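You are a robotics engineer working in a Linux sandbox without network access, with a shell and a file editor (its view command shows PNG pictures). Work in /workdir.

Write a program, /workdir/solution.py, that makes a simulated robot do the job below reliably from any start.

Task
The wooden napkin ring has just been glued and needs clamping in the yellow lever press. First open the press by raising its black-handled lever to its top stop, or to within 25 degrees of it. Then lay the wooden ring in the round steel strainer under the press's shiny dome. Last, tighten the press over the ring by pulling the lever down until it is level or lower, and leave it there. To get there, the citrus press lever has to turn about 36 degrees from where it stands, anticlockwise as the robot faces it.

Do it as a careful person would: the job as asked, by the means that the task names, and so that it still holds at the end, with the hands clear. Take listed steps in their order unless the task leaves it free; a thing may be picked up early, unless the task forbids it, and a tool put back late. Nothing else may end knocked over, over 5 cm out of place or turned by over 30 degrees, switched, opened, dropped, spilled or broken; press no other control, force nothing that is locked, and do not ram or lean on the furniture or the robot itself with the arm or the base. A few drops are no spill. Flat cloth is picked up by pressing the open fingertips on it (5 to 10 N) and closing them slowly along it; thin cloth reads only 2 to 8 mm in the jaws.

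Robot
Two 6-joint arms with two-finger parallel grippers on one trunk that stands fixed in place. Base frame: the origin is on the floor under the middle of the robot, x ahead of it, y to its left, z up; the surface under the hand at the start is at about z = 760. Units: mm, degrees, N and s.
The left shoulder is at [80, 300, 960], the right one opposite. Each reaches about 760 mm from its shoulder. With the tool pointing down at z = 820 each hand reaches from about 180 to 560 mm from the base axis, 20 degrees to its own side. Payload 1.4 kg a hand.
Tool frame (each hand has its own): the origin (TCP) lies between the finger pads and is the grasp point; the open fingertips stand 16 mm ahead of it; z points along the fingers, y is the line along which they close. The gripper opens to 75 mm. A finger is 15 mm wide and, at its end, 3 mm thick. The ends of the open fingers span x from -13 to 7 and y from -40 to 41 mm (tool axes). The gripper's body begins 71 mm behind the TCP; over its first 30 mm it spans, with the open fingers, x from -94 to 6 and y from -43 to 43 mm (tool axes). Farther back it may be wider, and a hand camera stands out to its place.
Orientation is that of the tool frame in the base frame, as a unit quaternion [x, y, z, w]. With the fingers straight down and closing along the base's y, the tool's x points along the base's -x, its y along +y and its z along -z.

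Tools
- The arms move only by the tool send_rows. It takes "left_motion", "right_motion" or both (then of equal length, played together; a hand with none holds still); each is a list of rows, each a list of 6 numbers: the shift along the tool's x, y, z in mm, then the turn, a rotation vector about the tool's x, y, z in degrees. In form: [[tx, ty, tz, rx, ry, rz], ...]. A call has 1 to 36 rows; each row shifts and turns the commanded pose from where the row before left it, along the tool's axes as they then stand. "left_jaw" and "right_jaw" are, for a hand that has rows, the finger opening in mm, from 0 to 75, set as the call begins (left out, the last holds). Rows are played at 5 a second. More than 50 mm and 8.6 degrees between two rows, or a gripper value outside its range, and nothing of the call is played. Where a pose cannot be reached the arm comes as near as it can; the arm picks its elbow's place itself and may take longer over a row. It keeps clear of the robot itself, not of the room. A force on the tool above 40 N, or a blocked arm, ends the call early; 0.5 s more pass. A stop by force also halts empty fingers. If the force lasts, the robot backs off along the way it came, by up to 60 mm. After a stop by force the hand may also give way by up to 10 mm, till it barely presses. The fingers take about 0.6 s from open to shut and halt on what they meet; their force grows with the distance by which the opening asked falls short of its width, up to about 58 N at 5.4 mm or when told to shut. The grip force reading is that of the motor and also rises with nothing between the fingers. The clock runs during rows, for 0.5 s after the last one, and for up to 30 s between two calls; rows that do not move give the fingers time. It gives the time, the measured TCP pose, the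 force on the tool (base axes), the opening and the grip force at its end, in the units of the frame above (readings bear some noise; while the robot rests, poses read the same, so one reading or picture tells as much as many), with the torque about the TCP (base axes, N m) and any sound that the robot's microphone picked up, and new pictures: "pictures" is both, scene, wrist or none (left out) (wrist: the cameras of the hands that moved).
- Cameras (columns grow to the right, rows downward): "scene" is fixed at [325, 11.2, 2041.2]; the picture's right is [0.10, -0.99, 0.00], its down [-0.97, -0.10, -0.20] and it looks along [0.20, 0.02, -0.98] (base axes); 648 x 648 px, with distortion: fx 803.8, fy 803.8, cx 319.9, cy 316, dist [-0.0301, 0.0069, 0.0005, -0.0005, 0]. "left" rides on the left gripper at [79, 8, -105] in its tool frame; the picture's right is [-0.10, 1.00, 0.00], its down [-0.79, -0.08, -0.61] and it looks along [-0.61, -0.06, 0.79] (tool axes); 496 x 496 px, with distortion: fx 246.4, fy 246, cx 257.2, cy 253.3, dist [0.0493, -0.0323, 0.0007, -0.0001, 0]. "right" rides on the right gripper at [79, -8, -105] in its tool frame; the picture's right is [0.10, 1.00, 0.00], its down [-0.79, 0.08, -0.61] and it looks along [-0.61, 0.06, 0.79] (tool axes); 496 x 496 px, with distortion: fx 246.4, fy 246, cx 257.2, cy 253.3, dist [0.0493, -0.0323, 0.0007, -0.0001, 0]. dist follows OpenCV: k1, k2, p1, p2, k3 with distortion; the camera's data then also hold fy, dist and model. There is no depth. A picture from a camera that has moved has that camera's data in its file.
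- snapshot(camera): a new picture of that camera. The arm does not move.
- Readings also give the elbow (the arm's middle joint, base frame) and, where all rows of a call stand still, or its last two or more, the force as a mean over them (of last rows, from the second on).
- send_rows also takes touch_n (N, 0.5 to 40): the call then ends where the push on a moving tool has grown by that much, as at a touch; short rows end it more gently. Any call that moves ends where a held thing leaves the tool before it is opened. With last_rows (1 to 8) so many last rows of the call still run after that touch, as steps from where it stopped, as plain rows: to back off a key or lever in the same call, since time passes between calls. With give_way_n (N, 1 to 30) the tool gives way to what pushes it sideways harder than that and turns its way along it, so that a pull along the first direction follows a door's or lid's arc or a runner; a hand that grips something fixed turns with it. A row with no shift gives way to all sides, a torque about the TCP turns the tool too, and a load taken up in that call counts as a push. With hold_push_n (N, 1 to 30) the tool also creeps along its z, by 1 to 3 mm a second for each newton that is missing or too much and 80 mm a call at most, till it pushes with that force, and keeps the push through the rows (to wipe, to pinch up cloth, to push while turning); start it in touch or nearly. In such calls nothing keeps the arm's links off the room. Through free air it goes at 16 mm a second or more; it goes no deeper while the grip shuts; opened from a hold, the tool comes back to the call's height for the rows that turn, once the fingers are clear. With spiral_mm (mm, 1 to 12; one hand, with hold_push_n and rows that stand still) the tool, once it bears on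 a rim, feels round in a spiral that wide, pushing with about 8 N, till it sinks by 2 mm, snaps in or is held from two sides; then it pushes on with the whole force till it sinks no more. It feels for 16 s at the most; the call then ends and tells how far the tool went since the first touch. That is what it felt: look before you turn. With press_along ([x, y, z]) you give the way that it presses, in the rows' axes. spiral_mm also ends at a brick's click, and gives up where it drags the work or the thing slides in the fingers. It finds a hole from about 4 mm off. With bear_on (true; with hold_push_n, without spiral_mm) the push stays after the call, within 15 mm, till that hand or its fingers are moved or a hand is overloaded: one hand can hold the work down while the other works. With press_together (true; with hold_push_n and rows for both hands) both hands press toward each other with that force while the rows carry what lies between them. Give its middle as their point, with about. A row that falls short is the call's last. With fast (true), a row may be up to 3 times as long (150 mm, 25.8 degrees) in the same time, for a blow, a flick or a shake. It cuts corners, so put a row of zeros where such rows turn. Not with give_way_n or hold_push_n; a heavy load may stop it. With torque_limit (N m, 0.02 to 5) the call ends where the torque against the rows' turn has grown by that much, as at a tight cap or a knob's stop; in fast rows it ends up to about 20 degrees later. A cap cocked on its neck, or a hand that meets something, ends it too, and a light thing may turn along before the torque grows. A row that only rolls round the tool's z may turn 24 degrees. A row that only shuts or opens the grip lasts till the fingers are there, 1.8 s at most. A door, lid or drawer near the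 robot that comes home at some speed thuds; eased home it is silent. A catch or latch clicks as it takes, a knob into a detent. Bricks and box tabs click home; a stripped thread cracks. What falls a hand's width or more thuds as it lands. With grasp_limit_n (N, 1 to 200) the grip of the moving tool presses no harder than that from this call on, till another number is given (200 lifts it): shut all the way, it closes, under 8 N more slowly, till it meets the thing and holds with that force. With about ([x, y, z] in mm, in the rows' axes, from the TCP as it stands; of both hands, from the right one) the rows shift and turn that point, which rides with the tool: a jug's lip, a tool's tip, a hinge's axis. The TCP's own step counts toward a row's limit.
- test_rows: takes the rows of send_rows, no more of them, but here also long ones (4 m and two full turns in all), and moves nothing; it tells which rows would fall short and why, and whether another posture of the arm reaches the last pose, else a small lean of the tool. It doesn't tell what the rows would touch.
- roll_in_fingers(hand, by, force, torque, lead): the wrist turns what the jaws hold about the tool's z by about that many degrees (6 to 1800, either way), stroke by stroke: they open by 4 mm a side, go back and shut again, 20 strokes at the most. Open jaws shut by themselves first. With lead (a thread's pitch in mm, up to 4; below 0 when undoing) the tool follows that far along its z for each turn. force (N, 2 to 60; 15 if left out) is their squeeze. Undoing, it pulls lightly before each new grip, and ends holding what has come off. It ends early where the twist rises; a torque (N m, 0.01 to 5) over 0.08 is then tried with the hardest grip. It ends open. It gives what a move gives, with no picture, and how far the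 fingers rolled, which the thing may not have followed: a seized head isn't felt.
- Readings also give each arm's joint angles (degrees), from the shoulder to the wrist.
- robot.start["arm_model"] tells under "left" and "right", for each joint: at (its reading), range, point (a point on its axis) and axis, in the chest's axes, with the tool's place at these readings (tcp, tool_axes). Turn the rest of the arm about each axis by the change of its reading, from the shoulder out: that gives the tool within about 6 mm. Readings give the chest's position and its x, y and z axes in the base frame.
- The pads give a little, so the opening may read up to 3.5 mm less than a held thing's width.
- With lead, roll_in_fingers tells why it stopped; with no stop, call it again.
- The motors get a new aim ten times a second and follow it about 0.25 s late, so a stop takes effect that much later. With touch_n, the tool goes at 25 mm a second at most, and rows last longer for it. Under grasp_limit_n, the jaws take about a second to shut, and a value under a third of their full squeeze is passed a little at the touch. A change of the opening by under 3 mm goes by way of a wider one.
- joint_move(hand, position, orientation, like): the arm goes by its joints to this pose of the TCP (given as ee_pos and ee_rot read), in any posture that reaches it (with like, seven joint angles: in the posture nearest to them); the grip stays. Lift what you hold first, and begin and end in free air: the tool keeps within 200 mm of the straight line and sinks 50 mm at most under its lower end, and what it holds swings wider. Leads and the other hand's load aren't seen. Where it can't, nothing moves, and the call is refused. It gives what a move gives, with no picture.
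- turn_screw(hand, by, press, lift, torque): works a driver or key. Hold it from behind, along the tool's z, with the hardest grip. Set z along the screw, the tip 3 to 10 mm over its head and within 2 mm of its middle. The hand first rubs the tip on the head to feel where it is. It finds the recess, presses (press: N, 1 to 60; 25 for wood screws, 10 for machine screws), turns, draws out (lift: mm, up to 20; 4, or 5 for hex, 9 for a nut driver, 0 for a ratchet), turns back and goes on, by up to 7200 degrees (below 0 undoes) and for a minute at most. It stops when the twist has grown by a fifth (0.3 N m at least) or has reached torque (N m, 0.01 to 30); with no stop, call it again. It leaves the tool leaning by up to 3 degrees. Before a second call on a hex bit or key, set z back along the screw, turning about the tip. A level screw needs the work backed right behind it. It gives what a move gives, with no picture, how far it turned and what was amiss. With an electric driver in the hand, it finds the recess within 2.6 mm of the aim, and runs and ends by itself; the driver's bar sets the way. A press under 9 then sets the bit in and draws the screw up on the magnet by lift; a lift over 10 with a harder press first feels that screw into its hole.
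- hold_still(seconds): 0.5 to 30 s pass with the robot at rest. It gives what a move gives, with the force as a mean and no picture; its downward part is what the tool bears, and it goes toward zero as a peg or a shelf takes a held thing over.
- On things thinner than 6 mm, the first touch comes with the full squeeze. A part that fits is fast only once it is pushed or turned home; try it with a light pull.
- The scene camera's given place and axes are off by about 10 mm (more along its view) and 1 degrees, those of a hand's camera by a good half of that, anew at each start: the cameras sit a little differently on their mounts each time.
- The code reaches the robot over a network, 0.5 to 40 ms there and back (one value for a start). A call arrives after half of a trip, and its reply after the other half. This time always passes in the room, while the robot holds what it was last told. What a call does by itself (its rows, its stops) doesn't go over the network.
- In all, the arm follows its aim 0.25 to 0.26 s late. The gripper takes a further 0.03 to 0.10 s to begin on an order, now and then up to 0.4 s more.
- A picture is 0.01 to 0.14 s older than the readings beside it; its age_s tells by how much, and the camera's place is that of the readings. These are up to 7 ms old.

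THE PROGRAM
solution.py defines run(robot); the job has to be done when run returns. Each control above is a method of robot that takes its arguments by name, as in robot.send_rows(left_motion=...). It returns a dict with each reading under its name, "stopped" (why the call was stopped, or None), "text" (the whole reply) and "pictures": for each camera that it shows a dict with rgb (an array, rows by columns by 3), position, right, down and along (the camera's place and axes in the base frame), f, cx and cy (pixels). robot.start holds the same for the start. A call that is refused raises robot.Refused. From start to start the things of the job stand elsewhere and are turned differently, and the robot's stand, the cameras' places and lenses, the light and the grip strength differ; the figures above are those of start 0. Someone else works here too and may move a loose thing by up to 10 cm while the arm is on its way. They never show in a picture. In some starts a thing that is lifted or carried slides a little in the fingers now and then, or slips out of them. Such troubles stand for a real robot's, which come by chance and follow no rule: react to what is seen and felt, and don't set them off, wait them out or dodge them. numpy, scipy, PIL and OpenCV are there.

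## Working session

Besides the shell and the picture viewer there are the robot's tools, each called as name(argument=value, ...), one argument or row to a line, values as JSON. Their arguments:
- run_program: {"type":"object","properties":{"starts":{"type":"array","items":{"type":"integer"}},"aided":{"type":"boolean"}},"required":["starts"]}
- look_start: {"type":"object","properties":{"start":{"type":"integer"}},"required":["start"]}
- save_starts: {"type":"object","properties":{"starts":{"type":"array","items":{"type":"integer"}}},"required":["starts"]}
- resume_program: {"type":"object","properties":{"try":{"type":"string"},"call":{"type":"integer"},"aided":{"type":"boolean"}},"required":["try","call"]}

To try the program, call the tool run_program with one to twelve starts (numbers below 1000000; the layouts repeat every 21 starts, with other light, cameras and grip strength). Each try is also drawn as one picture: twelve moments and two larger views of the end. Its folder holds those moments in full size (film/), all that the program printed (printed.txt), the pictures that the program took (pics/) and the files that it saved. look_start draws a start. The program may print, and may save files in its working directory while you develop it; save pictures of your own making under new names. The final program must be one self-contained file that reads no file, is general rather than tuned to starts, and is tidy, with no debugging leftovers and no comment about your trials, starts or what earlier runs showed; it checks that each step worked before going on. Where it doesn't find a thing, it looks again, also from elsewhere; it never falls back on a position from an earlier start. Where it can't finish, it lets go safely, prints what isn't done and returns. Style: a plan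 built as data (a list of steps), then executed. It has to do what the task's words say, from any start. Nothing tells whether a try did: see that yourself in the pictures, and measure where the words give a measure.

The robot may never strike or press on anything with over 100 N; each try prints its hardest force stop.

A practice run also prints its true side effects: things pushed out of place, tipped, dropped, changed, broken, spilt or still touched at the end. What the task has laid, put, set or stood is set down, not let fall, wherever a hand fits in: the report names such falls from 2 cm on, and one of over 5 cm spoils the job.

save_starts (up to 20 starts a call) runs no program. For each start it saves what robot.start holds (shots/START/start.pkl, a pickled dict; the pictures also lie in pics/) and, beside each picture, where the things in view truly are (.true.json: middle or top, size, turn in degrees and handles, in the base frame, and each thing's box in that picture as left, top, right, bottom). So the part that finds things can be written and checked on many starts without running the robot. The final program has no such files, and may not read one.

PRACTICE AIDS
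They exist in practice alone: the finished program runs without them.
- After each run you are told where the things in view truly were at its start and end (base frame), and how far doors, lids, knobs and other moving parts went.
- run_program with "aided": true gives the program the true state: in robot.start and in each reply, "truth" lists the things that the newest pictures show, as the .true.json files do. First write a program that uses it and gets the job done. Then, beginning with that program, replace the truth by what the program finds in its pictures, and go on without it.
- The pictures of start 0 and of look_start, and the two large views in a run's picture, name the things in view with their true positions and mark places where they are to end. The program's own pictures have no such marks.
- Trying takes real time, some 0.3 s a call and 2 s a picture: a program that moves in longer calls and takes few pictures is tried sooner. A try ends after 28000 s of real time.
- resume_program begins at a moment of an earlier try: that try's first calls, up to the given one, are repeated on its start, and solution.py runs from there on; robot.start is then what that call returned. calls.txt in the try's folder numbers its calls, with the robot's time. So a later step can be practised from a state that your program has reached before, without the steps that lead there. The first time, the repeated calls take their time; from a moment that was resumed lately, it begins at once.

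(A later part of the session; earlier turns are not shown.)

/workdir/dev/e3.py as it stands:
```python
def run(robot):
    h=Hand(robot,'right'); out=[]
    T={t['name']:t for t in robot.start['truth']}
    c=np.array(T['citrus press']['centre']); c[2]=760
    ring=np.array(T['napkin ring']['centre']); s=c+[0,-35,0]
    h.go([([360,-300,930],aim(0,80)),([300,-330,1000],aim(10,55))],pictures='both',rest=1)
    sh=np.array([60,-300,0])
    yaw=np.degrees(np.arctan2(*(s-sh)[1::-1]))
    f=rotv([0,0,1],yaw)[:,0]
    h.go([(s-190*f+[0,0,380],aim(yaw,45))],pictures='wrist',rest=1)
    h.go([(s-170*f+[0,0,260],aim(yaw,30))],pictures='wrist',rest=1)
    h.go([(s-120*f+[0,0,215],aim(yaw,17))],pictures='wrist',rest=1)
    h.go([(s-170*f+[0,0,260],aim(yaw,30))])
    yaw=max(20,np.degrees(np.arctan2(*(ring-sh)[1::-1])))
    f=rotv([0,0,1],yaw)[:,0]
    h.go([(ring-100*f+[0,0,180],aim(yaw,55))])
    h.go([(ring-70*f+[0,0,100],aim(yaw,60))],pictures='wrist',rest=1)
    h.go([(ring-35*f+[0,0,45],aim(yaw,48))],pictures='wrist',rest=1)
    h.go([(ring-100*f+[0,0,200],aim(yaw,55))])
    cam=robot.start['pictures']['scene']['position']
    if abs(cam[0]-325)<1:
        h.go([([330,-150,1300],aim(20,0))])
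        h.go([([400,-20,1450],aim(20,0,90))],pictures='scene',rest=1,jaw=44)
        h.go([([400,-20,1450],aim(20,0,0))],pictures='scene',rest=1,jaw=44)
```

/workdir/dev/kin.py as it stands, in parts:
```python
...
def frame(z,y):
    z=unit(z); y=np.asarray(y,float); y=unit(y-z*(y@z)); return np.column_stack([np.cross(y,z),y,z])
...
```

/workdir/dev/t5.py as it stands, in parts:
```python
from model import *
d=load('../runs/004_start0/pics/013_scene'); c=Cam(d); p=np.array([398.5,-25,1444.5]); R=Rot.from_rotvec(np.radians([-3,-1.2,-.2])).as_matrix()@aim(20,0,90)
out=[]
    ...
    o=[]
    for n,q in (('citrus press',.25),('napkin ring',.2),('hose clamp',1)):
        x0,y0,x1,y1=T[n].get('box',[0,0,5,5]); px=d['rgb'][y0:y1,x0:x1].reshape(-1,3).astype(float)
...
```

View /workdir/m.png

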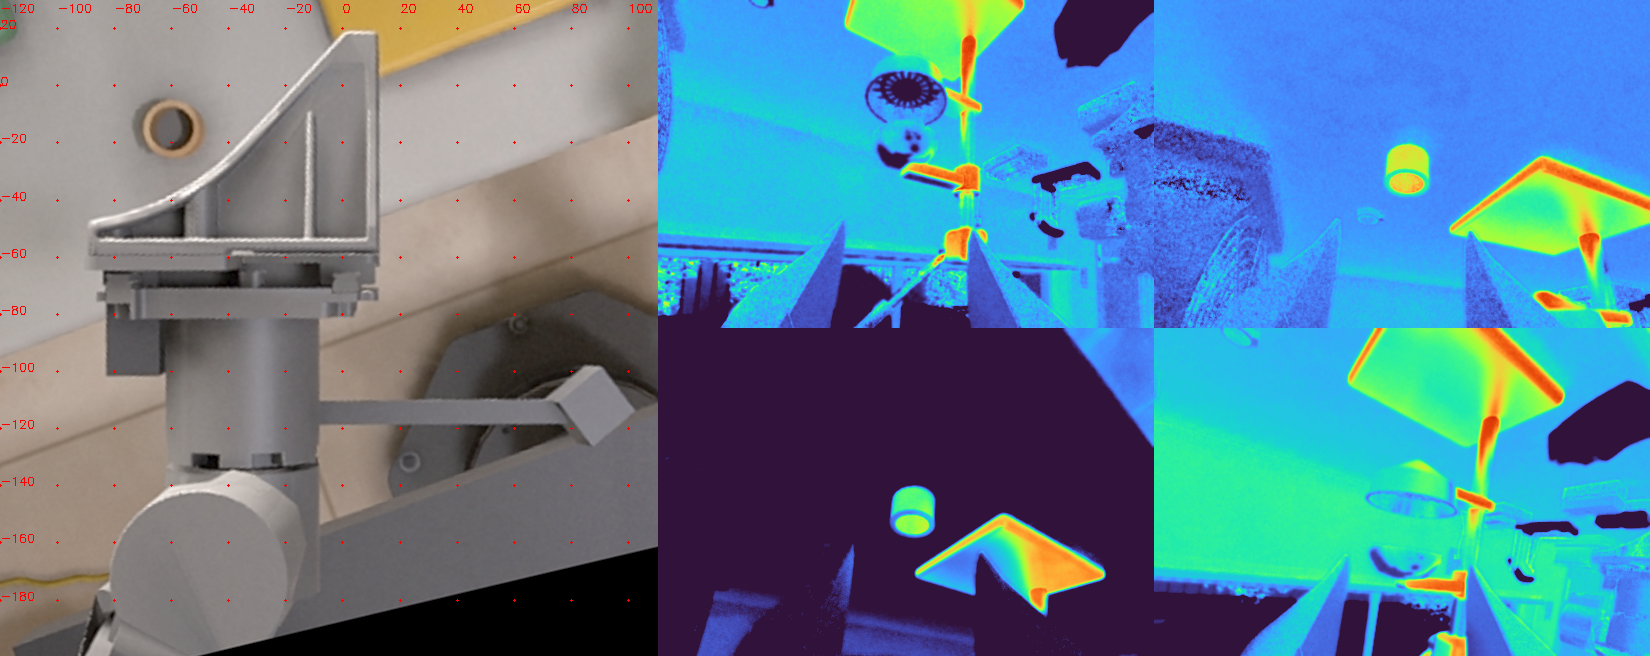

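```bash
cd /workdir/dev
cat > p1_geometry.py <<'E'
"""Clamp a wooden napkin ring in a lever press: open the press, lay the ring in, pull the lever down.

Lengths are mm, angles degrees, and poses 4 x 4 matrices.
"""
import cv2
import numpy as np
from scipy.spatial.transform import Rotation

X, Y, Z = np.eye(3)
BENCH_Z = 760.0


# ---------------------------------------------------------------- poses

def unit(vector):
    return np.asarray(vector, float) / np.linalg.norm(vector)


def turn(vector):
    """Rotation matrix of a rotation vector in degrees."""
    return cv2.Rodrigues(np.radians(np.asarray(vector, float)))[0]


def turn_vector(rotation):
    return np.degrees(Rotation.from_matrix(rotation).as_rotvec())


def pose(position=(0, 0, 0), rotation=np.eye(3)):
    matrix = np.eye(4)
    matrix[:3, :3], matrix[:3, 3] = rotation, position
    return matrix


def inverse(frame):
    return pose(-frame[:3, :3].T @ frame[:3, 3], frame[:3, :3].T)


def apply(frame, points):
    return np.asarray(points, float) @ frame[:3, :3].T + frame[:3, 3]


def shifted(frame, shift):
    return pose(shift) @ frame


def nudged(frame, change):
    """The frame moved by change[:3] and turned about its own origin by change[3:6]."""
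    return pose(frame[:3, 3] + change[:3], turn(change[3:6]) @ frame[:3, :3])


def pointing(yaw, pitch):
    """Tool axes with the fingers toward yaw, pitch below level, closing horizontally."""
    return turn(yaw * Z) @ turn((90 + pitch) * Y)


def bearing(vector):
    return np.degrees(np.arctan2(vector[1], vector[0]))


# ---------------------------------------------------------------- shapes (convex, as corner points)

def block(centre, half, rounding=0.0):
    signs = np.array([(i, j, k) for i in (-1, 1) for j in (-1, 1) for k in (-1, 1)])
    octant = [unit(np.array([i, j, k])) for i in (0, 1) for j in (0, 1) for k in (0, 1) if i + j + k]
    corner = np.array(half) - rounding + rounding * np.array(octant if rounding else octant[:1])
    return (signs[:, None] * corner).reshape(-1, 3) + centre


def lathed(centre, profile, sides=24):
    """A solid of revolution round the vertical through centre, from (radius, height) pairs."""
    angles = np.linspace(0, 2 * np.pi, sides, endpoint=False)
    circle = np.column_stack([np.cos(angles), np.sin(angles), np.zeros(sides)])
    return np.vstack([radius * circle + (*centre, height) for radius, height in profile])

E
cat > p3_vision.py <<'E'

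# ---------------------------------------------------------------- fitting shapes to pictures

class Camera:
    """One picture, its lens, and the cues along whose edges outlines are fitted."""

    def __init__(self, picture):
        axes = np.column_stack([picture["right"], picture["down"], picture["along"]])
        self.pose = pose(picture["position"], Rotation.from_matrix(axes).as_matrix())
        self.focal = np.array([picture["f"], picture.get("fy", picture["f"])])
        self.centre = np.array([picture["cx"], picture["cy"]])
        self.distortion = np.array(picture.get("dist", np.zeros(5)), float)
        self.rgb = cv2.GaussianBlur(np.asarray(picture["rgb"], np.float32), (0, 0), 0.7)
        red, _, blue = self.rgb.transpose(2, 0, 1)
        dark = -0.4 * np.log(self.rgb.max(axis=2) + 25)
        self.cues = {"warm": (red - blue) / (red + 50), "dark": dark, "steel": dark}

    def project(self, points):
        """Pixels of points given in the camera's own axes."""
        flat = points[:, :2] / np.maximum(points[:, 2:], 1.0)
        k1, k2, p1, p2, k3 = self.distortion
        x, y = flat.T
        r2 = np.minimum(x * x + y * y, 2.5)
        radial = 1 + r2 * (k1 + r2 * (k2 + r2 * k3))
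        bent = np.column_stack([x * radial + 2 * p1 * x * y + p2 * (r2 + 2 * x * x),
                                y * radial + p1 * (r2 + 2 * y * y) + 2 * p2 * x * y])
        return bent * self.focal + self.centre

    def on_level(self, pixel, height):
        """Where a pixel's ray meets a horizontal plane, in the base frame."""
        matrix = np.array([[self.focal[0], 0, self.centre[0]], [0, self.focal[1], self.centre[1]], [0, 0, 1]])
        flat = cv2.undistortPoints(np.array([[pixel]], float), matrix, self.distortion).ravel()
        ray = self.pose[:3, :3] @ (*flat, 1)
        return self.pose[:3, 3] + ray * (height - self.pose[2, 3]) / ray[2]


def sample(image, pixels):
    return cv2.remap(image, pixels.astype(np.float32), None, cv2.INTER_LINEAR, borderMode=cv2.BORDER_REPLICATE)


class Outline:
    """Points along the visible outlines of solids, given as (corners in camera axes, cue or None)."""

    def __init__(self, camera, solids, spacing=3.0):
        self.camera = camera
        hulls, rows, first = [], [], 0
        for corners, _ in solids:
            flat = corners[:, :2] / np.maximum(corners[:, 2:], 1.0) * camera.focal
            order = cv2.convexHull(flat.astype(np.float32), returnPoints=False).ravel()
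            sides = flat[np.roll(order, -1)] - flat[order]
            lengths = np.linalg.norm(sides, axis=1) + 1e-9
            normals = np.column_stack([sides[:, 1], -sides[:, 0]]) / lengths[:, None]
            hulls.append((order, flat[order], sides, lengths, normals))
        for index, ((corners, cue), (order, starts, sides, lengths, normals)) in enumerate(zip(solids, hulls)):
            if cue and corners[:, 2].min() > 20:
                ends = np.cumsum(lengths)
                along = np.arange(0, ends[-1], spacing)
                side = np.searchsorted(ends, along, "right")
                share = 1 - (ends[side] - along) / lengths[side]
                flat = starts[side] + share[:, None] * sides[side]
                free = np.ones(len(flat), bool)
                for other, (_, other_starts, _, _, other_normals) in enumerate(hulls):
                    if other != index and solids[other][0][:, 2].min() > 1:
                        free &= (flat @ other_normals.T - (other_starts * other_normals).sum(axis=1)).max(axis=1) > 3
                a, b = order[side], np.roll(order, -1)[side]
                share = share * corners[a, 2] / (share * corners[a, 2] + (1 - share) * corners[b, 2])
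                rows.append(np.column_stack([first + a, first + b, share, normals[side], np.full(len(a), index)])[free])
            first += len(corners)
        self.table = np.vstack(rows) if rows else np.zeros((0, 6))
        pixels = self.pixels(solids)
        inside = ((pixels > 3) & (pixels < np.array(camera.rgb.shape[1::-1]) - 4)).all(axis=1)
        self.table, self.at = self.table[inside], pixels[inside]
        self.normals, self.solid = self.table[:, 3:5], self.table[:, 5].astype(int)
        self.cue = np.array([solids[index][1] for index in self.solid])

    def pixels(self, solids):
        """Where the same points lie for the solids in another place."""
        corners = np.vstack([corners for corners, _ in solids])
        a, b, share = self.table[:, 0].astype(int), self.table[:, 1].astype(int), self.table[:, 2:3]
        return self.camera.project(corners[a] * (1 - share) + corners[b] * share)

    def edges(self, reach):
        """For each point, the distance along its normal to the best edge, and that edge's clarity (0 to 1)."""
        steps = np.arange(-reach - 2, reach + 2.01, 0.5)
        lines = self.at[:, None] + steps[None, :, None] * self.normals[:, None]
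        drops = np.zeros((len(lines), len(steps) - 4))
        for cue in set(self.cue):
            profile = sample(self.camera.cues[cue], lines[self.cue == cue])
            drop = profile[:, :-4] - profile[:, 4:]
            drops[self.cue == cue] = np.abs(drop) if cue == "steel" else np.maximum(drop, 0)
        steps = steps[2:-2]
        best = 2 + np.argmax((np.sqrt(drops) * np.exp(-0.5 * (steps / (1.3 * reach)) ** 2))[:, 2:-2], axis=1)
        rows = np.arange(len(best))
        for _ in range(2):
            best = np.clip(best + np.argmax([drops[rows, best + k] for k in (-1, 0, 1)], axis=0) - 1, 1, len(steps) - 2)
        before, peak, after = (drops[rows, best + k] for k in (-1, 0, 1))
        fine = np.clip(0.5 * (before - after) / np.minimum(before - 2 * peak + after, -1e-6), -1, 1)
        return steps[best] + 0.5 * fine, np.clip((peak - 0.015) / 0.06, 0, 1)

    def best_shift(self, span, blur):
        """The shift of the whole outline, up to span pixels, that lays it best on edges, and its score."""
        grid = np.arange(-span, span + 1, max(1, round(blur / 2)))
        shifts = np.stack(np.meshgrid(grid, grid), axis=-1).reshape(-1, 2)
        score = np.zeros(len(shifts))
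        for cue in set(self.cue) - {"steel"}:
            image = cv2.GaussianBlur(self.camera.cues[cue], (0, 0), blur)
            at, across = self.at[self.cue == cue][::2], blur * self.normals[self.cue == cue][::2]
            drop = sample(image, shifts[:, None] + at - across) - sample(image, shifts[:, None] + at + across)
            score += np.tanh(drop / 0.1).sum(axis=1)
        score *= 1 - 0.15 * (np.linalg.norm(shifts, axis=1) / span) ** 2
        return shifts[score.argmax()], 2 * score.max() / max(len(self.at), 1)


class Fit:
    """Fits model(values) -> solids to a picture; spread is how far each value is expected to be off."""

    def __init__(self, camera, model, values, spread, span=0, blur=4.0, reaches=(12, 9, 6, 4, 3, 2, 2)):
        self.camera, self.model, self.spread = camera, model, np.array(spread, float)
        self.prior = np.array(values, float)
        self.values = self.prior.copy()
        self.agrees, self.solid = np.zeros(0, bool), np.zeros(0, int)
        for reach in ((None,) if span else ()) + tuple(reaches):
            outline = Outline(camera, model(self.values))
            if len(outline.at) < 12:
                return
            if reach is None:
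                shift, _ = outline.best_shift(span, blur)
                self._improve(outline, outline.normals @ shift, np.ones(len(outline.at)), 2 * blur)
            else:
                distances, clarity = outline.edges(reach)
                if reach > 4:
                    clarity *= outline.cue != "steel"
                self._improve(outline, distances, clarity, 0.35 * reach)
        self.outline = Outline(camera, model(self.values))
        if len(self.outline.at) >= 12:
            distances, clarity = self.outline.edges(3)
            self.agrees, self.solid = (np.abs(distances) < 1.5) & (clarity > 0.2), self.outline.solid

    def _improve(self, outline, distances, clarity, scale):
        """One robust least-squares step that moves the outline's points by these distances."""
        nudges = 0.01 * np.diag(self.spread)
        slopes = np.column_stack([((outline.pixels(self.model(self.values + nudge)) - outline.at)
                                   * outline.normals).sum(axis=1) / 0.01 for nudge in nudges])
        offset = (self.values - self.prior) / self.spread
        step, weights = np.zeros(len(offset)), clarity
        for _ in range(6):
            weighted = slopes.T * weights / (2.5 * scale) ** 2
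            step = np.linalg.solve(weighted @ slopes + np.eye(len(step)), weighted @ distances - offset)
            weights = clarity / (1 + ((distances - slopes @ step) / scale) ** 2)
        self.values += step * self.spread

    def support(self, *solids):
        """The share of outline points (of these solids, or of all) that lie on an edge."""
        chosen = self.agrees[np.isin(self.solid, solids)] if solids else self.agrees
        return chosen.sum() / max(len(chosen), 12)

E
cat > dv.py <<'E'
import json,pickle,glob,sys
def load(f):
    d=json.load(open(f+'.json')); d['rgb']=cv2.imread(f+'.png')[...,::-1].copy(); return d
def truth(s):
    return {t['name']:t for t in json.load(open(f'/workdir/shots/{s%21}/pics/000_scene.true.json'))['things']}
def show(fit,k=1):
    z=cv2.resize(np.clip(fit.camera.rgb[...,::-1],0,255).astype(np.uint8),None,fx=k,fy=k,interpolation=cv2.INTER_CUBIC)
    if len(fit.agrees):
        for u,a in zip(fit.outline.at,fit.agrees): cv2.circle(z,tuple(((u+.5)*k).astype(int).tolist()),1,(255,0,0) if a else (0,0,255),-1)
    return z
def sheet(ims,cols,name='/workdir/m.png'):
    h=max(i.shape[0] for i in ims); w=max(i.shape[1] for i in ims)
    W=np.zeros((h*((len(ims)+cols-1)//cols),w*cols,3),np.uint8)
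    for n,i in enumerate(ims): W[h*(n//cols):h*(n//cols)+i.shape[0],w*(n%cols):w*(n%cols)+i.shape[1]]=i
    cv2.imwrite(name,W)
np.set_printoptions(precision=1,suppress=True,linewidth=170)
E
cat > t6.py <<'E'
for f in ('p1_geometry','p3_vision','dv'): exec(open(f+'.py').read())
# fingertip model + mount
def mount0(h):
    s=1 if h=='right' else -1
    return pose((79,-8*s,-105),Rotation.from_matrix(np.column_stack([[.1*s,1,0],[-.79,.08*s,-.61],[-.61,.06*s,.79]])).as_matrix())
def tips(g,gap=75):
    t0,t1,xa,xb,xc=g
    one=np.array([(7,0,16),(7,t0,16),(xa,0,16),(xa,t0,16),(7,0,-14),(7,t1,-14),(xb,0,-14)])
    return [(one+[0,gap/2,0])*[1,s,1] for s in(1,-1)]
g=np.array([3,10,-3,-30,0.])
data=[]
for s in range(20):
    st=pickle.load(open(f'../shots/{s}/start.pkl','rb'))
    for h in('right','left'):
        c=Camera(st['pictures'][h]); T=pose(st[h+'_ee_pos'],Rotation.from_quat(st[h+'_ee_rot']).as_matrix())
        data.append((s,h,c,inverse(T)@c.pose))
cut=block((-20,0,-30),(40,70,19))
for it in range(5):
    G=[];V=[];F=[]
    for s,h,c,M in data:
        def model(v):
            W=inverse(nudged(M,v)); return [(apply(W,p),'dark') for p in tips(g+v[6:])]+[(apply(W,cut),None)]
        f=Fit(c,model,np.zeros(11),[6,6,6,.6,.6,.6]+[.01 if it==4 else 2]*5,span=30,blur=2.5,reaches=(6,4,3,2,2)); V.append(f.values); F.append(f)
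    V=np.array(V); g=g+np.median(V[:,6:],0); print(g,np.mean(V[0::2,:6],0),np.mean(V[1::2,:6],0),V[:,:6].std(0),np.min([f.support() for f in F]))
print([round(f.support(),2) for f in F])
sheet([show(f,2)[400:620,300:720] for f in F[:12]],4)
E
python3 t6.py
```

```text
[  3.  10.  -3. -30.   0.] [0. 0. 0. 0. 0. 0.] [0. 0. 0. 0. 0. 0.] [0. 0. 0. 0. 0. 0.] 0.0
[  3.  10.  -3. -30.   0.] [0. 0. 0. 0. 0. 0.] [0. 0. 0. 0. 0. 0.] [0. 0. 0. 0. 0. 0.] 0.0
[  3.  10.  -3. -30.   0.] [0. 0. 0. 0. 0. 0.] [0. 0. 0. 0. 0. 0.] [0. 0. 0. 0. 0. 0.] 0.0
[  3.  10.  -3. -30.   0.] [0. 0. 0. 0. 0. 0.] [0. 0. 0. 0. 0. 0.] [0. 0. 0. 0. 0. 0.] 0.0
[  3.  10.  -3. -30.   0.] [0. 0. 0. 0. 0. 0.] [0. 0. 0. 0. 0. 0.] [0. 0. 0. 0. 0. 0.] 0.0
[np.float64(0.0), np.float64(0.0), np.float64(0.0), np.float64(0.0), np.float64(0.0), np.float64(0.0), np.float64(0.0), np.float64(0.0), np.float64(0.0), np.float64(0.0), np.float64(0.0), np.float64(0.0), np.float64(0.0), np.float64(0.0), np.float64(0.0), np.float64(0.0), np.float64(0.0), np.float64(0.0), np.float64(0.0), np.float64(0.0), np.float64(0.0), np.float64(0.0), np.float64(0.0), np.float64(0.0), np.float64(0.0), np.float64(0.0), np.float64(0.0), np.float64(0.0), np.float64(0.0), np.float64(0.0), np.float64(0.0), np.float64(0.0), np.float64(0.0), np.float64(0.0), np.float64(0.0), np.float64(0.0), np.float64(0.0), np.float64(0.0), np.float64(0.0), np.float64(0.0)]
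```

View /workdir/m.png

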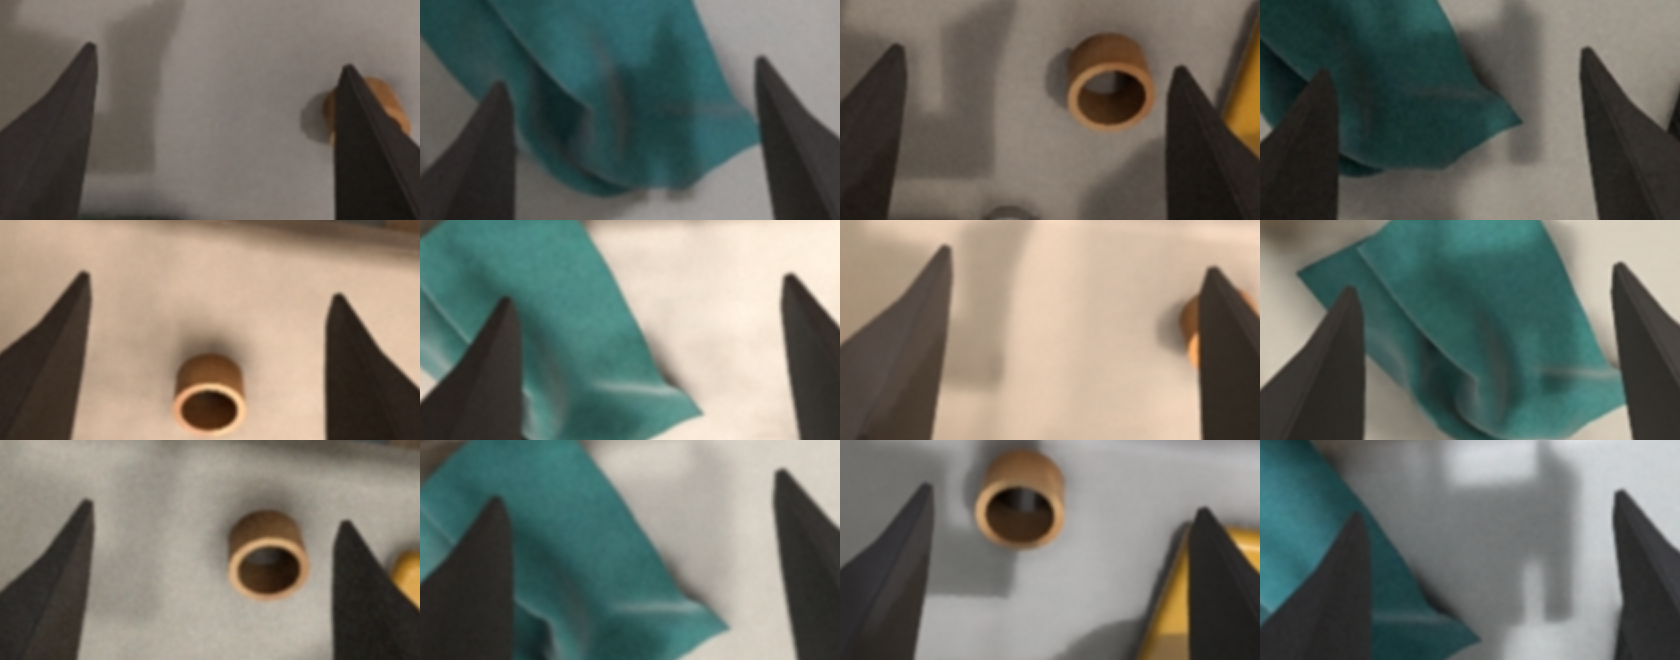

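```bash
cd /workdir/dev; sed -i 's/cut=block((-20,0,-30),(40,70,19))/cut=block((-30,0,-36),(37,70,19))/; s/(7,0,-14),(7,t1,-14),(xb,0,-14)/(7,0,-20),(7,t1,-20),(xb,0,-20)/; s/3,10,-3,-30,0/3,10,-3,-35,0/; s/print(\[round(f.support(),2) for f in F\])/print([int(100*f.support()) for f in F])/' t6.py; python3 t6.py
```

```text
[  2.6   9.5  -3.2 -35.    0. ] [ 2.2 -0.  -0.1 -0.   0.   0. ] [2.2 0.2 0.1 0.  0.  0. ] [4.4 3.4 4.9 0.2 0.1 0.1] 0.5740740740740741
[  2.5   9.3  -3.5 -35.1   0. ] [ 2.  0.  0. -0.  0.  0.] [ 2.   0.1  0.2 -0.   0.   0. ] [4.4 3.4 4.9 0.2 0.1 0.1] 0.5660377358490566
[  2.5   9.3  -3.6 -35.1   0. ] [ 1.9  0.   0.1 -0.   0.   0. ] [ 2.   0.1  0.2 -0.   0.   0. ] [4.4 3.4 4.9 0.2 0.1 0.1] 0.5660377358490566
[  2.5   9.2  -3.7 -35.2   0. ] [ 1.9  0.   0.1 -0.   0.   0. ] [ 2.1  0.1 -0.5 -0.   0.   0. ] [4.3 3.4 4.4 0.2 0.1 0.1] 0.4716981132075472
[  2.5   9.2  -3.7 -35.2   0. ] [ 1.8  0.   0.1 -0.   0.   0. ] [ 2.1  0.1 -0.5 -0.   0.   0. ] [4.4 3.4 4.5 0.2 0.1 0.1] 0.4716981132075472
[98, 100, 98, 86, 98, 100, 100, 100, 100, 100, 100, 100, 100, 94, 100, 96, 100, 100, 100, 98, 98, 47, 100, 92, 100, 100, 56, 100, 100, 100, 100, 62, 98, 90, 100, 100, 100, 94, 100, 80]
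```

View /workdir/m.png

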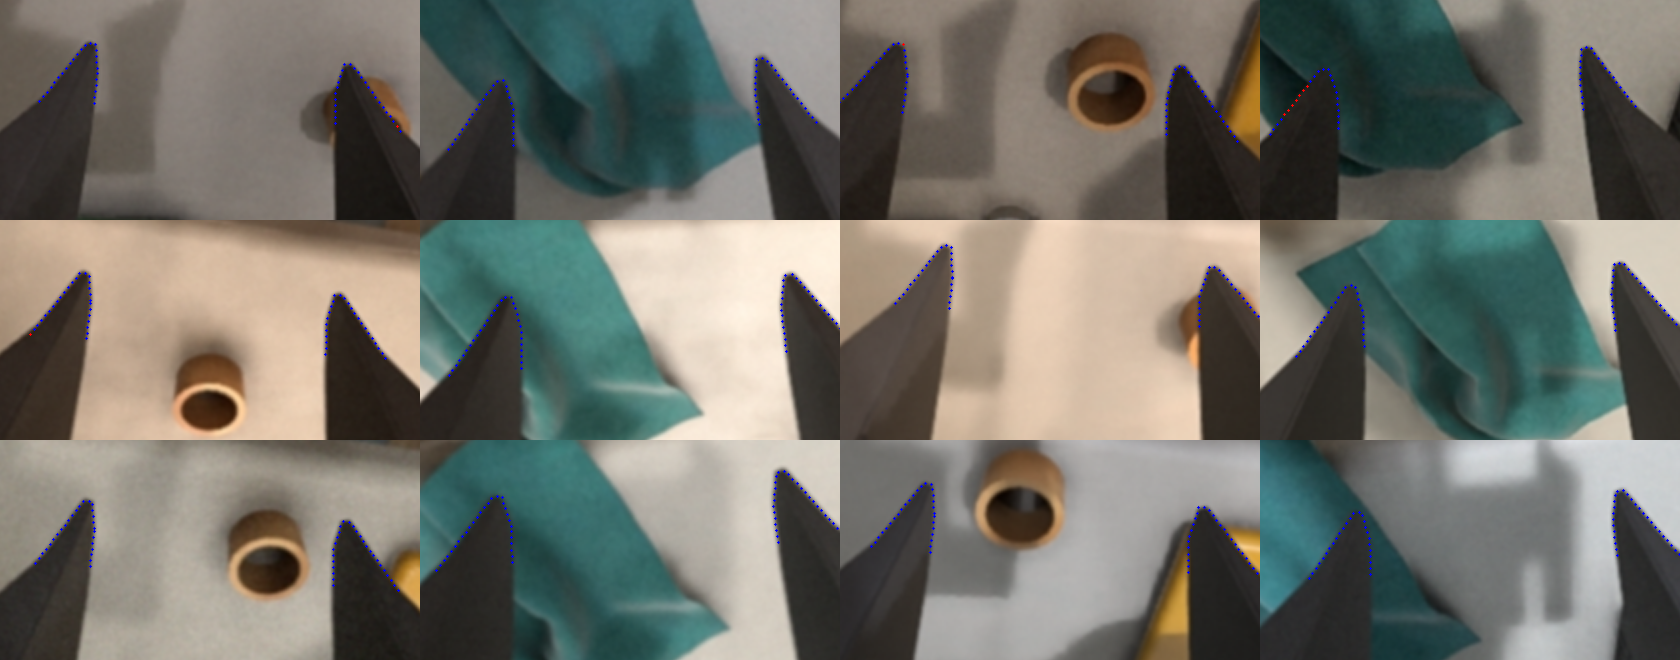

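```bash
cd /workdir/dev; python3 - <<'E'
s=open('p3_vision.py').read()
s=s.replace('''    def __init__(self, camera, model, values, spread, span=0, blur=4.0, reaches=(12, 9, 6, 4, 3, 2, 2)):
        self.camera, self.model, self.spread = camera, model, np.array(spread, float)
        self.prior = np.array(values, float)
        self.values = self.prior.copy()
''','''    def __init__(self, camera, model, expected, spread, first=None, span=0, blur=4.0, reaches=(12, 9, 6, 4, 3, 2, 2)):
        self.camera, self.model, self.spread = camera, model, np.array(spread, float)
        self.prior = np.array(expected, float)
        self.values = np.array(expected if first is None else first, float)
''')
open('p3_vision.py','w').write(s)
E
cat > t7.py <<'E'
for f in ('p1_geometry','p3_vision','dv'): exec(open(f+'.py').read())
from scipy.optimize import least_squares
import time
P0=dict(bh=18,br=6,hx=24,hy=24,hz=25,hr=8,rimr=53,rimz=166,str_r=51,str_z=138,cone=112,domer=46,domez=222,domet=255,domer2=38,domez2=240,
  az=262,ahz=8,ahx=12,ay0=-35,cr=18,cz0=238,cz1=276,sz=137,shz=6,shx=13,sy1=94,h0=170,h1=260,hrad=13,colr=13)
K=list(P0); g=np.array([P0[k] for k in K],float)
def parts(g,el):
    p=dict(zip(K,g)); up=1.1*(el-39)*Z
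    lev=pose((40,75,360),turn((90-el)*X))
    return [(block((0,0,p['bh']/2),(85,110,p['bh']/2),p['br']),'warm'),
      (block((0,75,385-p['hz']),(p['hx'],p['hy'],p['hz']),p['hr']),'warm'),
      (block((0,(p['ay0']+75)/2,p['az']),(p['ahx'],(75-p['ay0'])/2,p['ahz']),2)+up,'warm'),
      (lathed((0,75),[(p['cr'],p['cz0']),(p['cr'],p['cz1'])])+up,'warm'),
      (block((0,(15+p['sy1'])/2,p['sz']),(p['shx'],(p['sy1']-15)/2,p['shz']),2),'warm'),
      (apply(lev,lathed((0,0),[(p['hrad'],p['h0']),(p['hrad'],p['h1'])])),'dark'),
      (lathed((0,-35),[(p['rimr'],p['rimz']),(p['str_r'],p['str_z']),(4,p['cone'])]),'steel'),
      (lathed((0,-35),[(p['domer'],p['domez']),(p['domer2'],p['domez2']),(15,p['domet'])])+up,'steel'),
      (lathed((0,75),[(p['colr'],18),(p['colr'],340)]),None),
      (apply(lev,lathed((0,0),[(7,0),(7,170)])),None)]
fing=np.array([(7,0,18),(7,5,18),(-5,-2,18),(9,12,-20),(9,30,-60),(9,-2,-60),(-94,-2,-50)])
hand=[(fing+[0,37.5,0])*[1,s,1] for s in(1,-1)]+[block((-44,0,-80),(52,65,26))]
items=[(f'002_start0/pics/{n:03d}',0,39) for n in(5,6,7,8,9,11,12)]+[(f'003_start10/pics/{n:03d}',10,74) for n in(24,25,26,27)]
items+=[(f'004_start{s}/pics/{n:03d}',s,39) for s in(0,2,8,14,16) for n in(2,3,4,8)]
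M0=pose((79,-8,-105),Rotation.from_matrix(np.column_stack([[.1,1,0],[-.79,.08,-.61],[-.61,.06,.79]])).as_matrix())
def tips(gap=75):
    one=np.array([(5.5,0,16),(5.5,2.5,16),(-4.5,0,16),(-4.5,2.5,16),(5.5,0,-20),(5.5,9.2,-20),(-36,0,-20)])
    return [(one+[0,gap/2,0])*[1,s,1] for s in(1,-1)]
cut=block((-30,0,-36),(36,70,19)); mounts={}
for s in (0,2,8,10,14,16):
    c=Camera(load(f'../shots/{s}/pics/000_right'))
    def model(v):
        W=inverse(nudged(M0,v)); return [(apply(W,p),'dark') for p in tips()]+[(apply(W,cut),None)]
    f=max((Fit(c,model,np.zeros(6),[6,6,6,.6,.6,.6],first=np.r_[d*M0[:3,2],0,0,0],span=30,blur=2.5,reaches=(6,4,3,2,2)) for d in(-8,0,8)),key=Fit.support); mounts[s]=nudged(M0,f.values); print(s,f.values,f.support())
D=[]
for n,s,el in items:
    c=Camera(load('../runs/'+n+'_right')); O=np.array(truth(s)['citrus press']['centre']); O[2]=760
    tool=shifted(c.pose@inverse(M0),-O); occ=[(apply(inverse(mounts[s]),p),None) for p in hand]
    def model(v,g_=None,tool=tool,s=s,occ=occ,el=el):
        W=inverse(nudged(tool,v)@mounts[s]); return [(apply(W,p),k) for p,k in parts(g if g_ is None else g_,el)]+occ
    t=time.time(); f=max((Fit(c,model,np.zeros(6),[12,12,12,4,4,4],first=np.r_[0,0,0,r*(tool@M0)[:3,2]],span=45) for r in(-4,0,4)),key=Fit.support); D.append([c,model,f])
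print(time.time()-t)
for it in range(5):
    A=np.eye(len(g))/16; b=(np.array([P0[k] for k in K])-g)/16
    for d in D:
        c,model,f=d; o=Outline(c,model(f.values)); dist,cl=o.edges(4 if it<2 else 2); w=cl/(1+dist**2)
        Jg=np.column_stack([((o.pixels(model(f.values,g+.05*e))-o.at)*o.normals).sum(1)/.05 for e in np.eye(len(g))])
        Jv=np.column_stack([((o.pixels(model(f.values+.01*e))-o.at)*o.normals).sum(1)/.01 for e in np.eye(6)])
        Hv=np.linalg.inv(Jv.T*w@Jv+np.eye(6)*.01); B=Jg.T*w@Jv
        A+=Jg.T*w@Jg-B@Hv@B.T; b+=Jg.T*w@dist-B@Hv@(Jv.T*w@dist)
    g=g+np.linalg.solve(A,b)
    for d in D: d[2]=Fit(d[0],d[1],np.zeros(6),[12,12,12,4,4,4],first=d[2].values,reaches=(3,2,2))
print({k:round(float(v),1) for k,v in zip(K,g)})
for (n,s,el),d in zip(items,D): print(n,d[2].values,round(d[2].support(),2))
sheet([show(D[i][2],2)[:760,280:840] for i in(2,3,4,9,17,24)],3)
E
python3 t7.py
```

```text
0 [ 4.  -1.7 -6.4 -0.   0.   0. ] 0.98
2 [ 7.2  0.5 -6.2  0.   0.1 -0. ] 1.0
8 [-0.6 -0.7 -8.9 -0.1 -0.1  0.1] 1.0
10 [-0.8 -0.8  1.1 -0.1 -0.   0.2] 0.9636363636363636
14 [ 0.8  3.8 -4.1 -0.3  0.   0.1] 1.0
16 [ 6.9  1.4 -1.  -0.   0.1  0. ] 0.9814814814814815
0.2572166919708252
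{'bh': 18.2, 'br': 7.8, 'hx': 26.5, 'hy': 24.6, 'hz': 27.2, 'hr': 11.4, 'rimr': 53.7, 'rimz': 164.7, 'str_r': 50.8, 'str_z': 138.2, 'cone': 109.7, 'domer': 46.0, 'domez': 219.1, 'domet': 254.7, 'domer2': 39.5, 'domez2': 238.4, 'az': 258.0, 'ahz': 7.6, 'ahx': 14.2, 'ay0': -34.5, 'cr': 19.9, 'cz0': 235.3, 'cz1': 272.9, 'sz': 135.0, 'shz': 6.6, 'shx': 17.4, 'sy1': 89.3, 'h0': 168.7, 'h1': 260.0, 'hrad': 11.3, 'colr': 13.0}
002_start0/pics/005 [-4.7 -1.5 -1.1 -0.   0.1 -0.4] 0.9
002_start0/pics/006 [-4.6 -1.3 -2.4 -0.3  0.1 -0.1] 0.94
002_start0/pics/007 [-4.2 -2.1 -3.2 -0.4  0.  -0.1] 0.94
002_start0/pics/008 [-2.5 -1.8 -2.9 -0.1  0.3  0.4] 0.76
002_start0/pics/009 [ 3.6  6.6 -2.6 -0.4  1.   1. ] 0.77
002_start0/pics/011 [-2.7  0.1 -0.3  0.2  0.4  0. ] 0.91
002_start0/pics/012 [-3.8 -0.3 -0.1  0.   0.4 -0.2] 0.92
003_start10/pics/024 [-0.7 -3.9 -7.9 -1.3  0.8 -0.2] 0.95
003_start10/pics/025 [ 0.5 -4.1 -8.7 -1.7  0.6 -0.6] 0.9
003_start10/pics/026 [ 1.5 -3.9 -9.  -2.   0.7 -0.6] 0.85
003_start10/pics/027 [  4.4  -4.3 -11.3  -1.7   0.4  -0.3] 0.85
004_start0/pics/002 [-4.8 -1.  -2.1 -0.1  0.  -0.2] 0.88
004_start0/pics/003 [-4.8 -0.6 -3.2 -0.2  0.1  0.2] 0.85
004_start0/pics/004 [-3.3 -0.8 -3.9 -0.3  0.1  0.5] 0.83
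004_start0/pics/008 [-3.7 -2.9  0.5  0.4  0.  -0.5] 1.0
004_start2/pics/002 [-0.6 -7.5 -7.2 -3.8  1.3  2.7] 0.8
004_start2/pics/003 [ -1.4  -4.3 -10.7  -4.8   1.    1.9] 0.91
004_start2/pics/004 [  1.3  -5.4 -11.7  -5.3   0.9   1.2] 0.82
004_start2/pics/008 [-4.3 -3.5 -3.6 -1.4  1.9  3.5] 0.98
004_start8/pics/002 [-5.4 -5.8  0.2 -0.5  0.7  0.6] 0.82
004_start8/pics/003 [-4.5 -4.3 -1.8 -0.9  0.7  0.9] 0.9
004_start8/pics/004 [-3.  -3.4 -2.9 -1.3  0.7  0.7] 0.76
004_start8/pics/008 [-2.4 -3.9  1.1  0.   1.2  1.2] 1.0
004_start14/pics/002 [-7.6  0.3  9.5  3.  -1.1 -1.5] 0.77
004_start14/pics/003 [-9.3  2.2  9.8  3.1 -0.9 -1. ] 0.93
004_start14/pics/004 [-10.    0.9  10.2   3.3  -1.1  -0.2] 0.78
004_start14/pics/008 [-3.1 -3.7  6.7  1.9 -1.9 -2.6] 0.97
004_start16/pics/002 [-2.9 -9.5 -7.6 -1.6  1.6  1.3] 0.79
004_start16/pics/003 [ -0.5  -6.4 -11.3  -2.2   1.6   1.1] 0.92
004_start16/pics/004 [  2.8  -6.1 -13.6  -2.4   1.5   1. ] 0.84
004_start16/pics/008 [-2.4 -3.5 -3.1  1.2  1.9  1.7] 1.0
```

View /workdir/m.png

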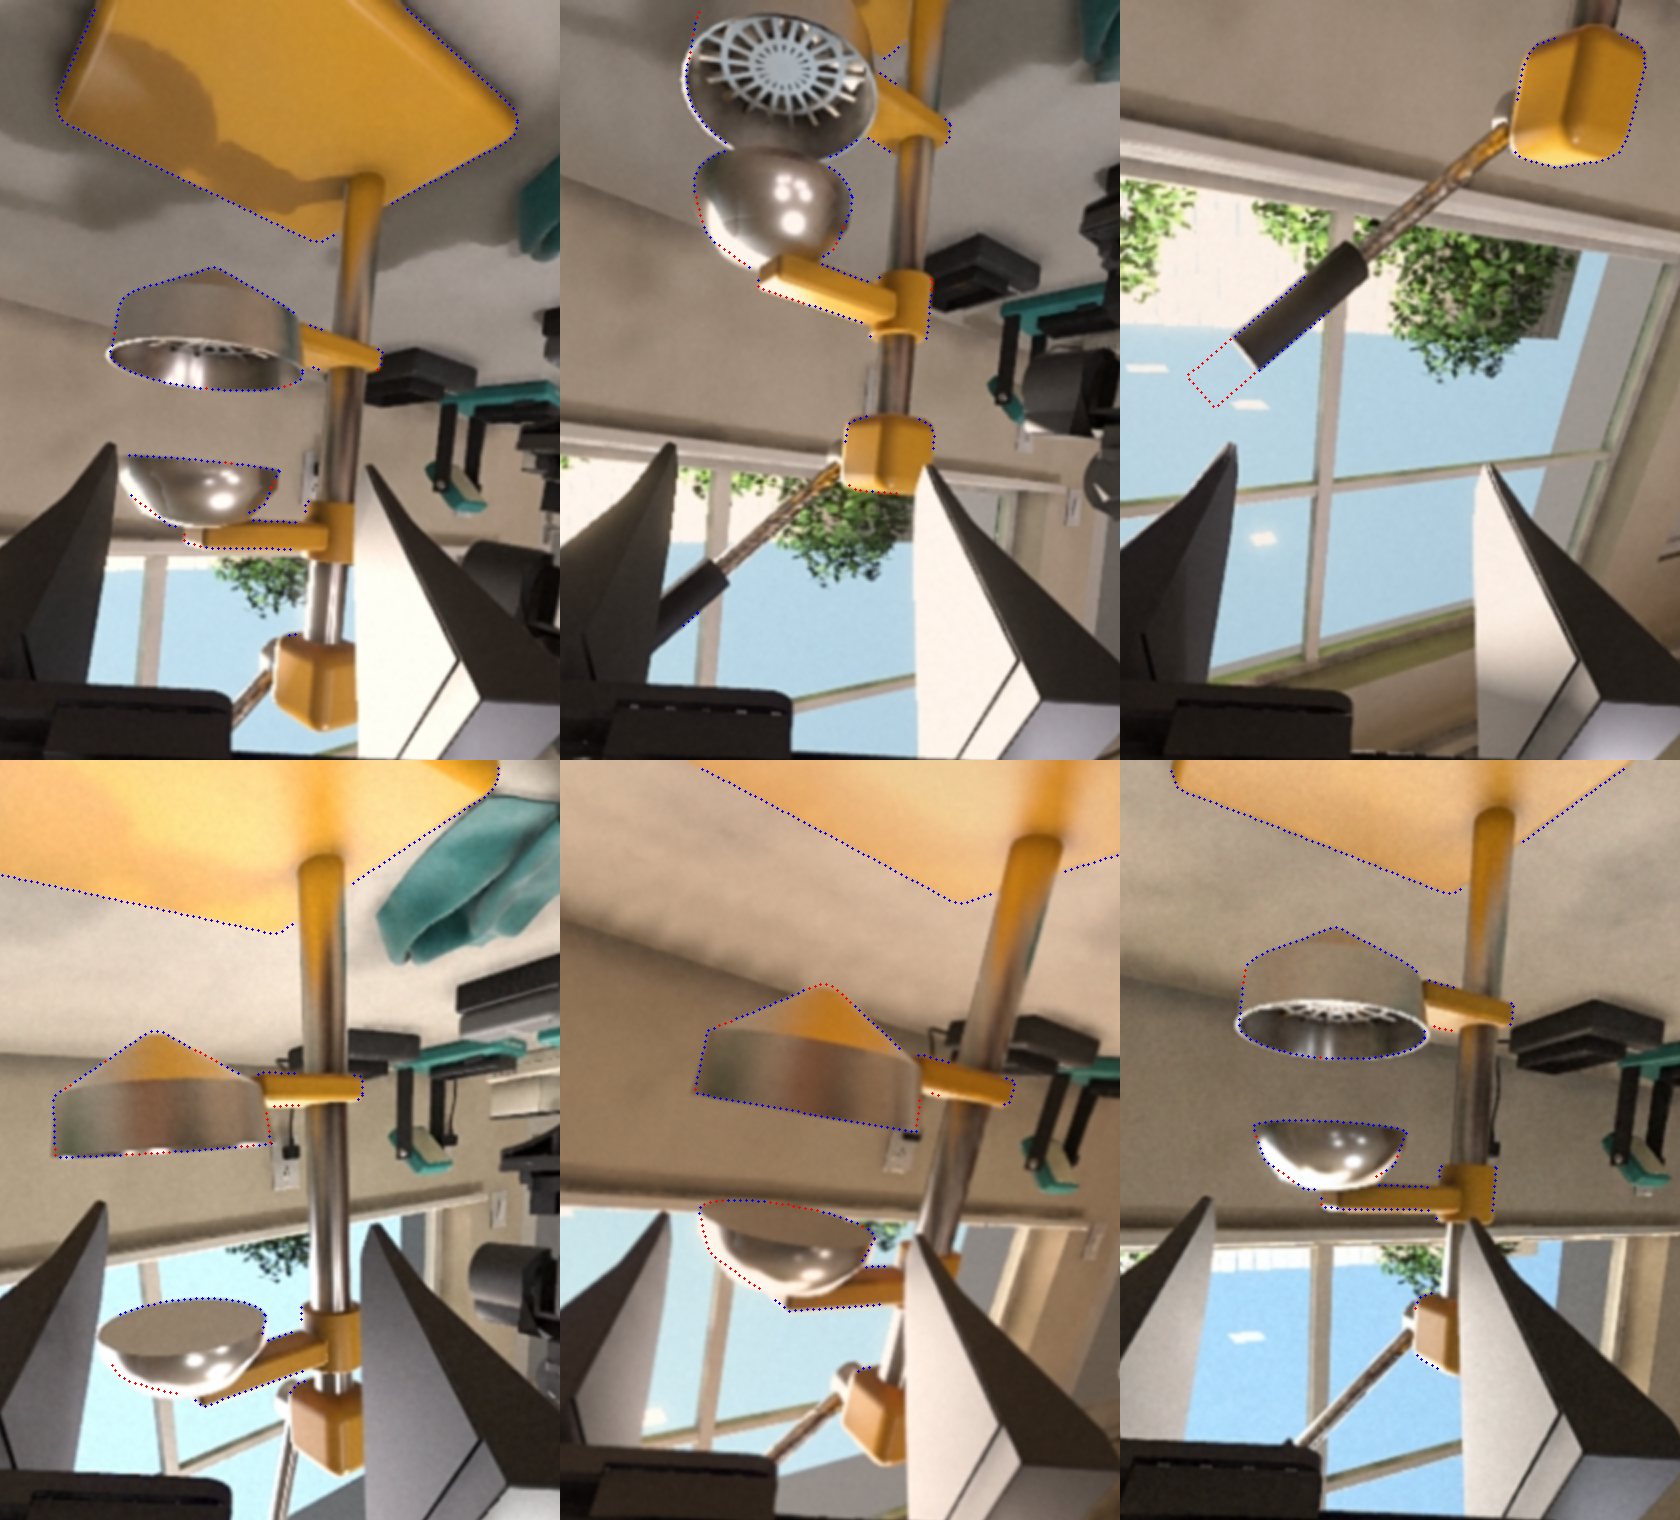

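```bash
cd /workdir/dev
cat > p2_shapes.py <<'E'

# The press, in its own frame: the origin is under the middle of its foot, the lever points to -y.
STRAINER = np.array([0.0, -35.0, 146.0])    # middle of the strainer's floor
RIM_RADIUS, RIM_Z = 53.5, 165.0
FOOT_HALF = np.array([85.0, 110.0, 9.0])
PIVOT = np.array([40.0, 75.0, 360.0])
GRIP_RADIUS, HANDLE_WIDTH = 190.0, 26.0
TOP_STOP = 85.3                             # the lever's angle above level at its top stop
DOME_TRAVEL = 1.1                           # mm for each degree of the lever
FOOT, HEAD, BRACKET, BOWL, COLUMN, DOME, DOME_ARM, COLLAR, HANDLE, ROD = range(10)
STANDING_PARTS = [
    (block((0, 0, 9), FOOT_HALF, 7.5), "warm"),
    (block((0, 75, 358), (26.5, 24.6, 27), 11), "warm"),
    (block((0, 52, 135), (17.4, 37, 6.6), 2), "warm"),
    (lathed(STRAINER[:2], [(RIM_RADIUS, RIM_Z), (51, 138), (4, 110)]), "steel"),
    (lathed((0, 75), [(13, 18), (13, 340)], 12), None)]
SLIDING_PARTS = [
    (lathed(STRAINER[:2], [(46, 270), (45, 279), (40, 289), (29, 299), (14, 305)]), "steel"),
    (block((0, 20, 309), (14.2, 55, 7.6), 2), "warm"),
    (lathed((0, 75), [(20, 286), (20, 324)], 16), "warm")]
TURNING_PARTS = [
    (lathed((0, 0), [(12.5, 146), (12.5, 236)], 16), "dark"),
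    (lathed((0, 0), [(7, 0), (7, 140)], 8), None)]

RING_RADIUS, RING_HALF_HEIGHT = 22.0, 14.0
RING = lathed((0, 0), [(20.5, -14), (22, -12), (22, 12), (20.5, 14)], 32)

# A finger in tool axes, with its inner face at y = 0, and the rest of the hand.
FINGERTIP = np.array([(5.5, 0, 16), (5.5, 2.5, 16), (-4.5, 0, 16), (-4.5, 2.5, 16),
                      (5.5, 0, -20), (5.5, 9.2, -20), (-36, 0, -20)])
FINGER = np.array([(7, 0, 16), (7, 3, 16), (-4, 0, 16), (7, 0, -20), (7, 10, -20), (-45, 0, -31), (-45, 12, -31),
                   (7, 0, -62), (7, 27, -62), (-94, 0, -51), (-94, 12, -51), (-94, 0, -66), (-94, 25, -66)])
PALM = block((-44, 0, -80), (50, 50, 24))
WRIST = np.vstack([block((-44, 0, -170), (42, 42, 40)), block((84, 0, -114), (14, 20, 14))])


def press_parts(lever):
    """The press's solids, each with the cue that shows its outline, for the lever at this angle."""
    sunk = DOME_TRAVEL * (TOP_STOP - lever) * Z
    swung = pose(PIVOT, turn((90 - lever) * X))
    return (STANDING_PARTS + [(corners - sunk, cue) for corners, cue in SLIDING_PARTS]
            + [(apply(swung, corners), cue) for corners, cue in TURNING_PARTS])


def both_fingers(shape, gap):
    return [(shape + gap / 2 * Y) * (1, side, 1) for side in (1, -1)]


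def placed(frame, solids):
    return [(apply(frame, corners), cue) for corners, cue in solids]


def clearance(tool_poses, gap, solids):
    """The least distance between the hand, at any of these poses, and the solids."""
    fingers = both_fingers(FINGER, gap)
    points = np.vstack([PALM, WRIST] + [(finger[:, None] + finger).reshape(-1, 3) / 2 for finger in fingers])
    points = np.vstack([apply(tool, points) for tool in tool_poses])
    faces = [ConvexHull(corners).equations for corners, _ in solids]
    return min((points @ face[:, :3].T + face[:, 3]).max(axis=1).min() for face in faces)

E
sed -i 's/^from scipy.spatial.transform/from scipy.spatial import ConvexHull\nfrom scipy.spatial.transform/' p1_geometry.py
python3 - <<'E'
s=open('p3_vision.py').read()
s=s.replace('''        red, _, blue = self.rgb.transpose(2, 0, 1)
''','''        red, green, blue = self.rgb.transpose(2, 0, 1)
        wood = 2 * (red - green - 0.6 * np.maximum(green - blue - 1.2 * np.maximum(red - green, 10), 0)) / (red + 40)
''').replace('''"dark": dark, "steel": dark}''','''"wood": np.maximum(wood, -0.1), "dark": dark, "steel": dark}''')
open('p3_vision.py','w').write(s)
E
cat > t8.py <<'E'
for f in ('p1_geometry','p2_shapes','p3_vision','dv'): exec(open(f+'.py').read())
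ims=[]
for f in ['shots/7/pics/000_scene','shots/14/pics/000_scene','shots/11/pics/000_scene','runs/004_start14/pics/009_right','runs/004_start8/pics/009_right','runs/004_start2/pics/009_right']:
    c=Camera(load('../'+f)); sl=np.s_[200:520,200:560] if 'scene' in f else np.s_[60:380,80:440]
    ims.append(c.rgb[sl][...,::-1].astype(np.uint8)); ims.append(cv2.applyColorMap(np.clip(c.cues['wood'][sl]*300+50,0,255).astype(np.uint8),cv2.COLORMAP_TURBO))
sheet(ims,4)
E
python3 t8.py
```

```text
(no output)
```

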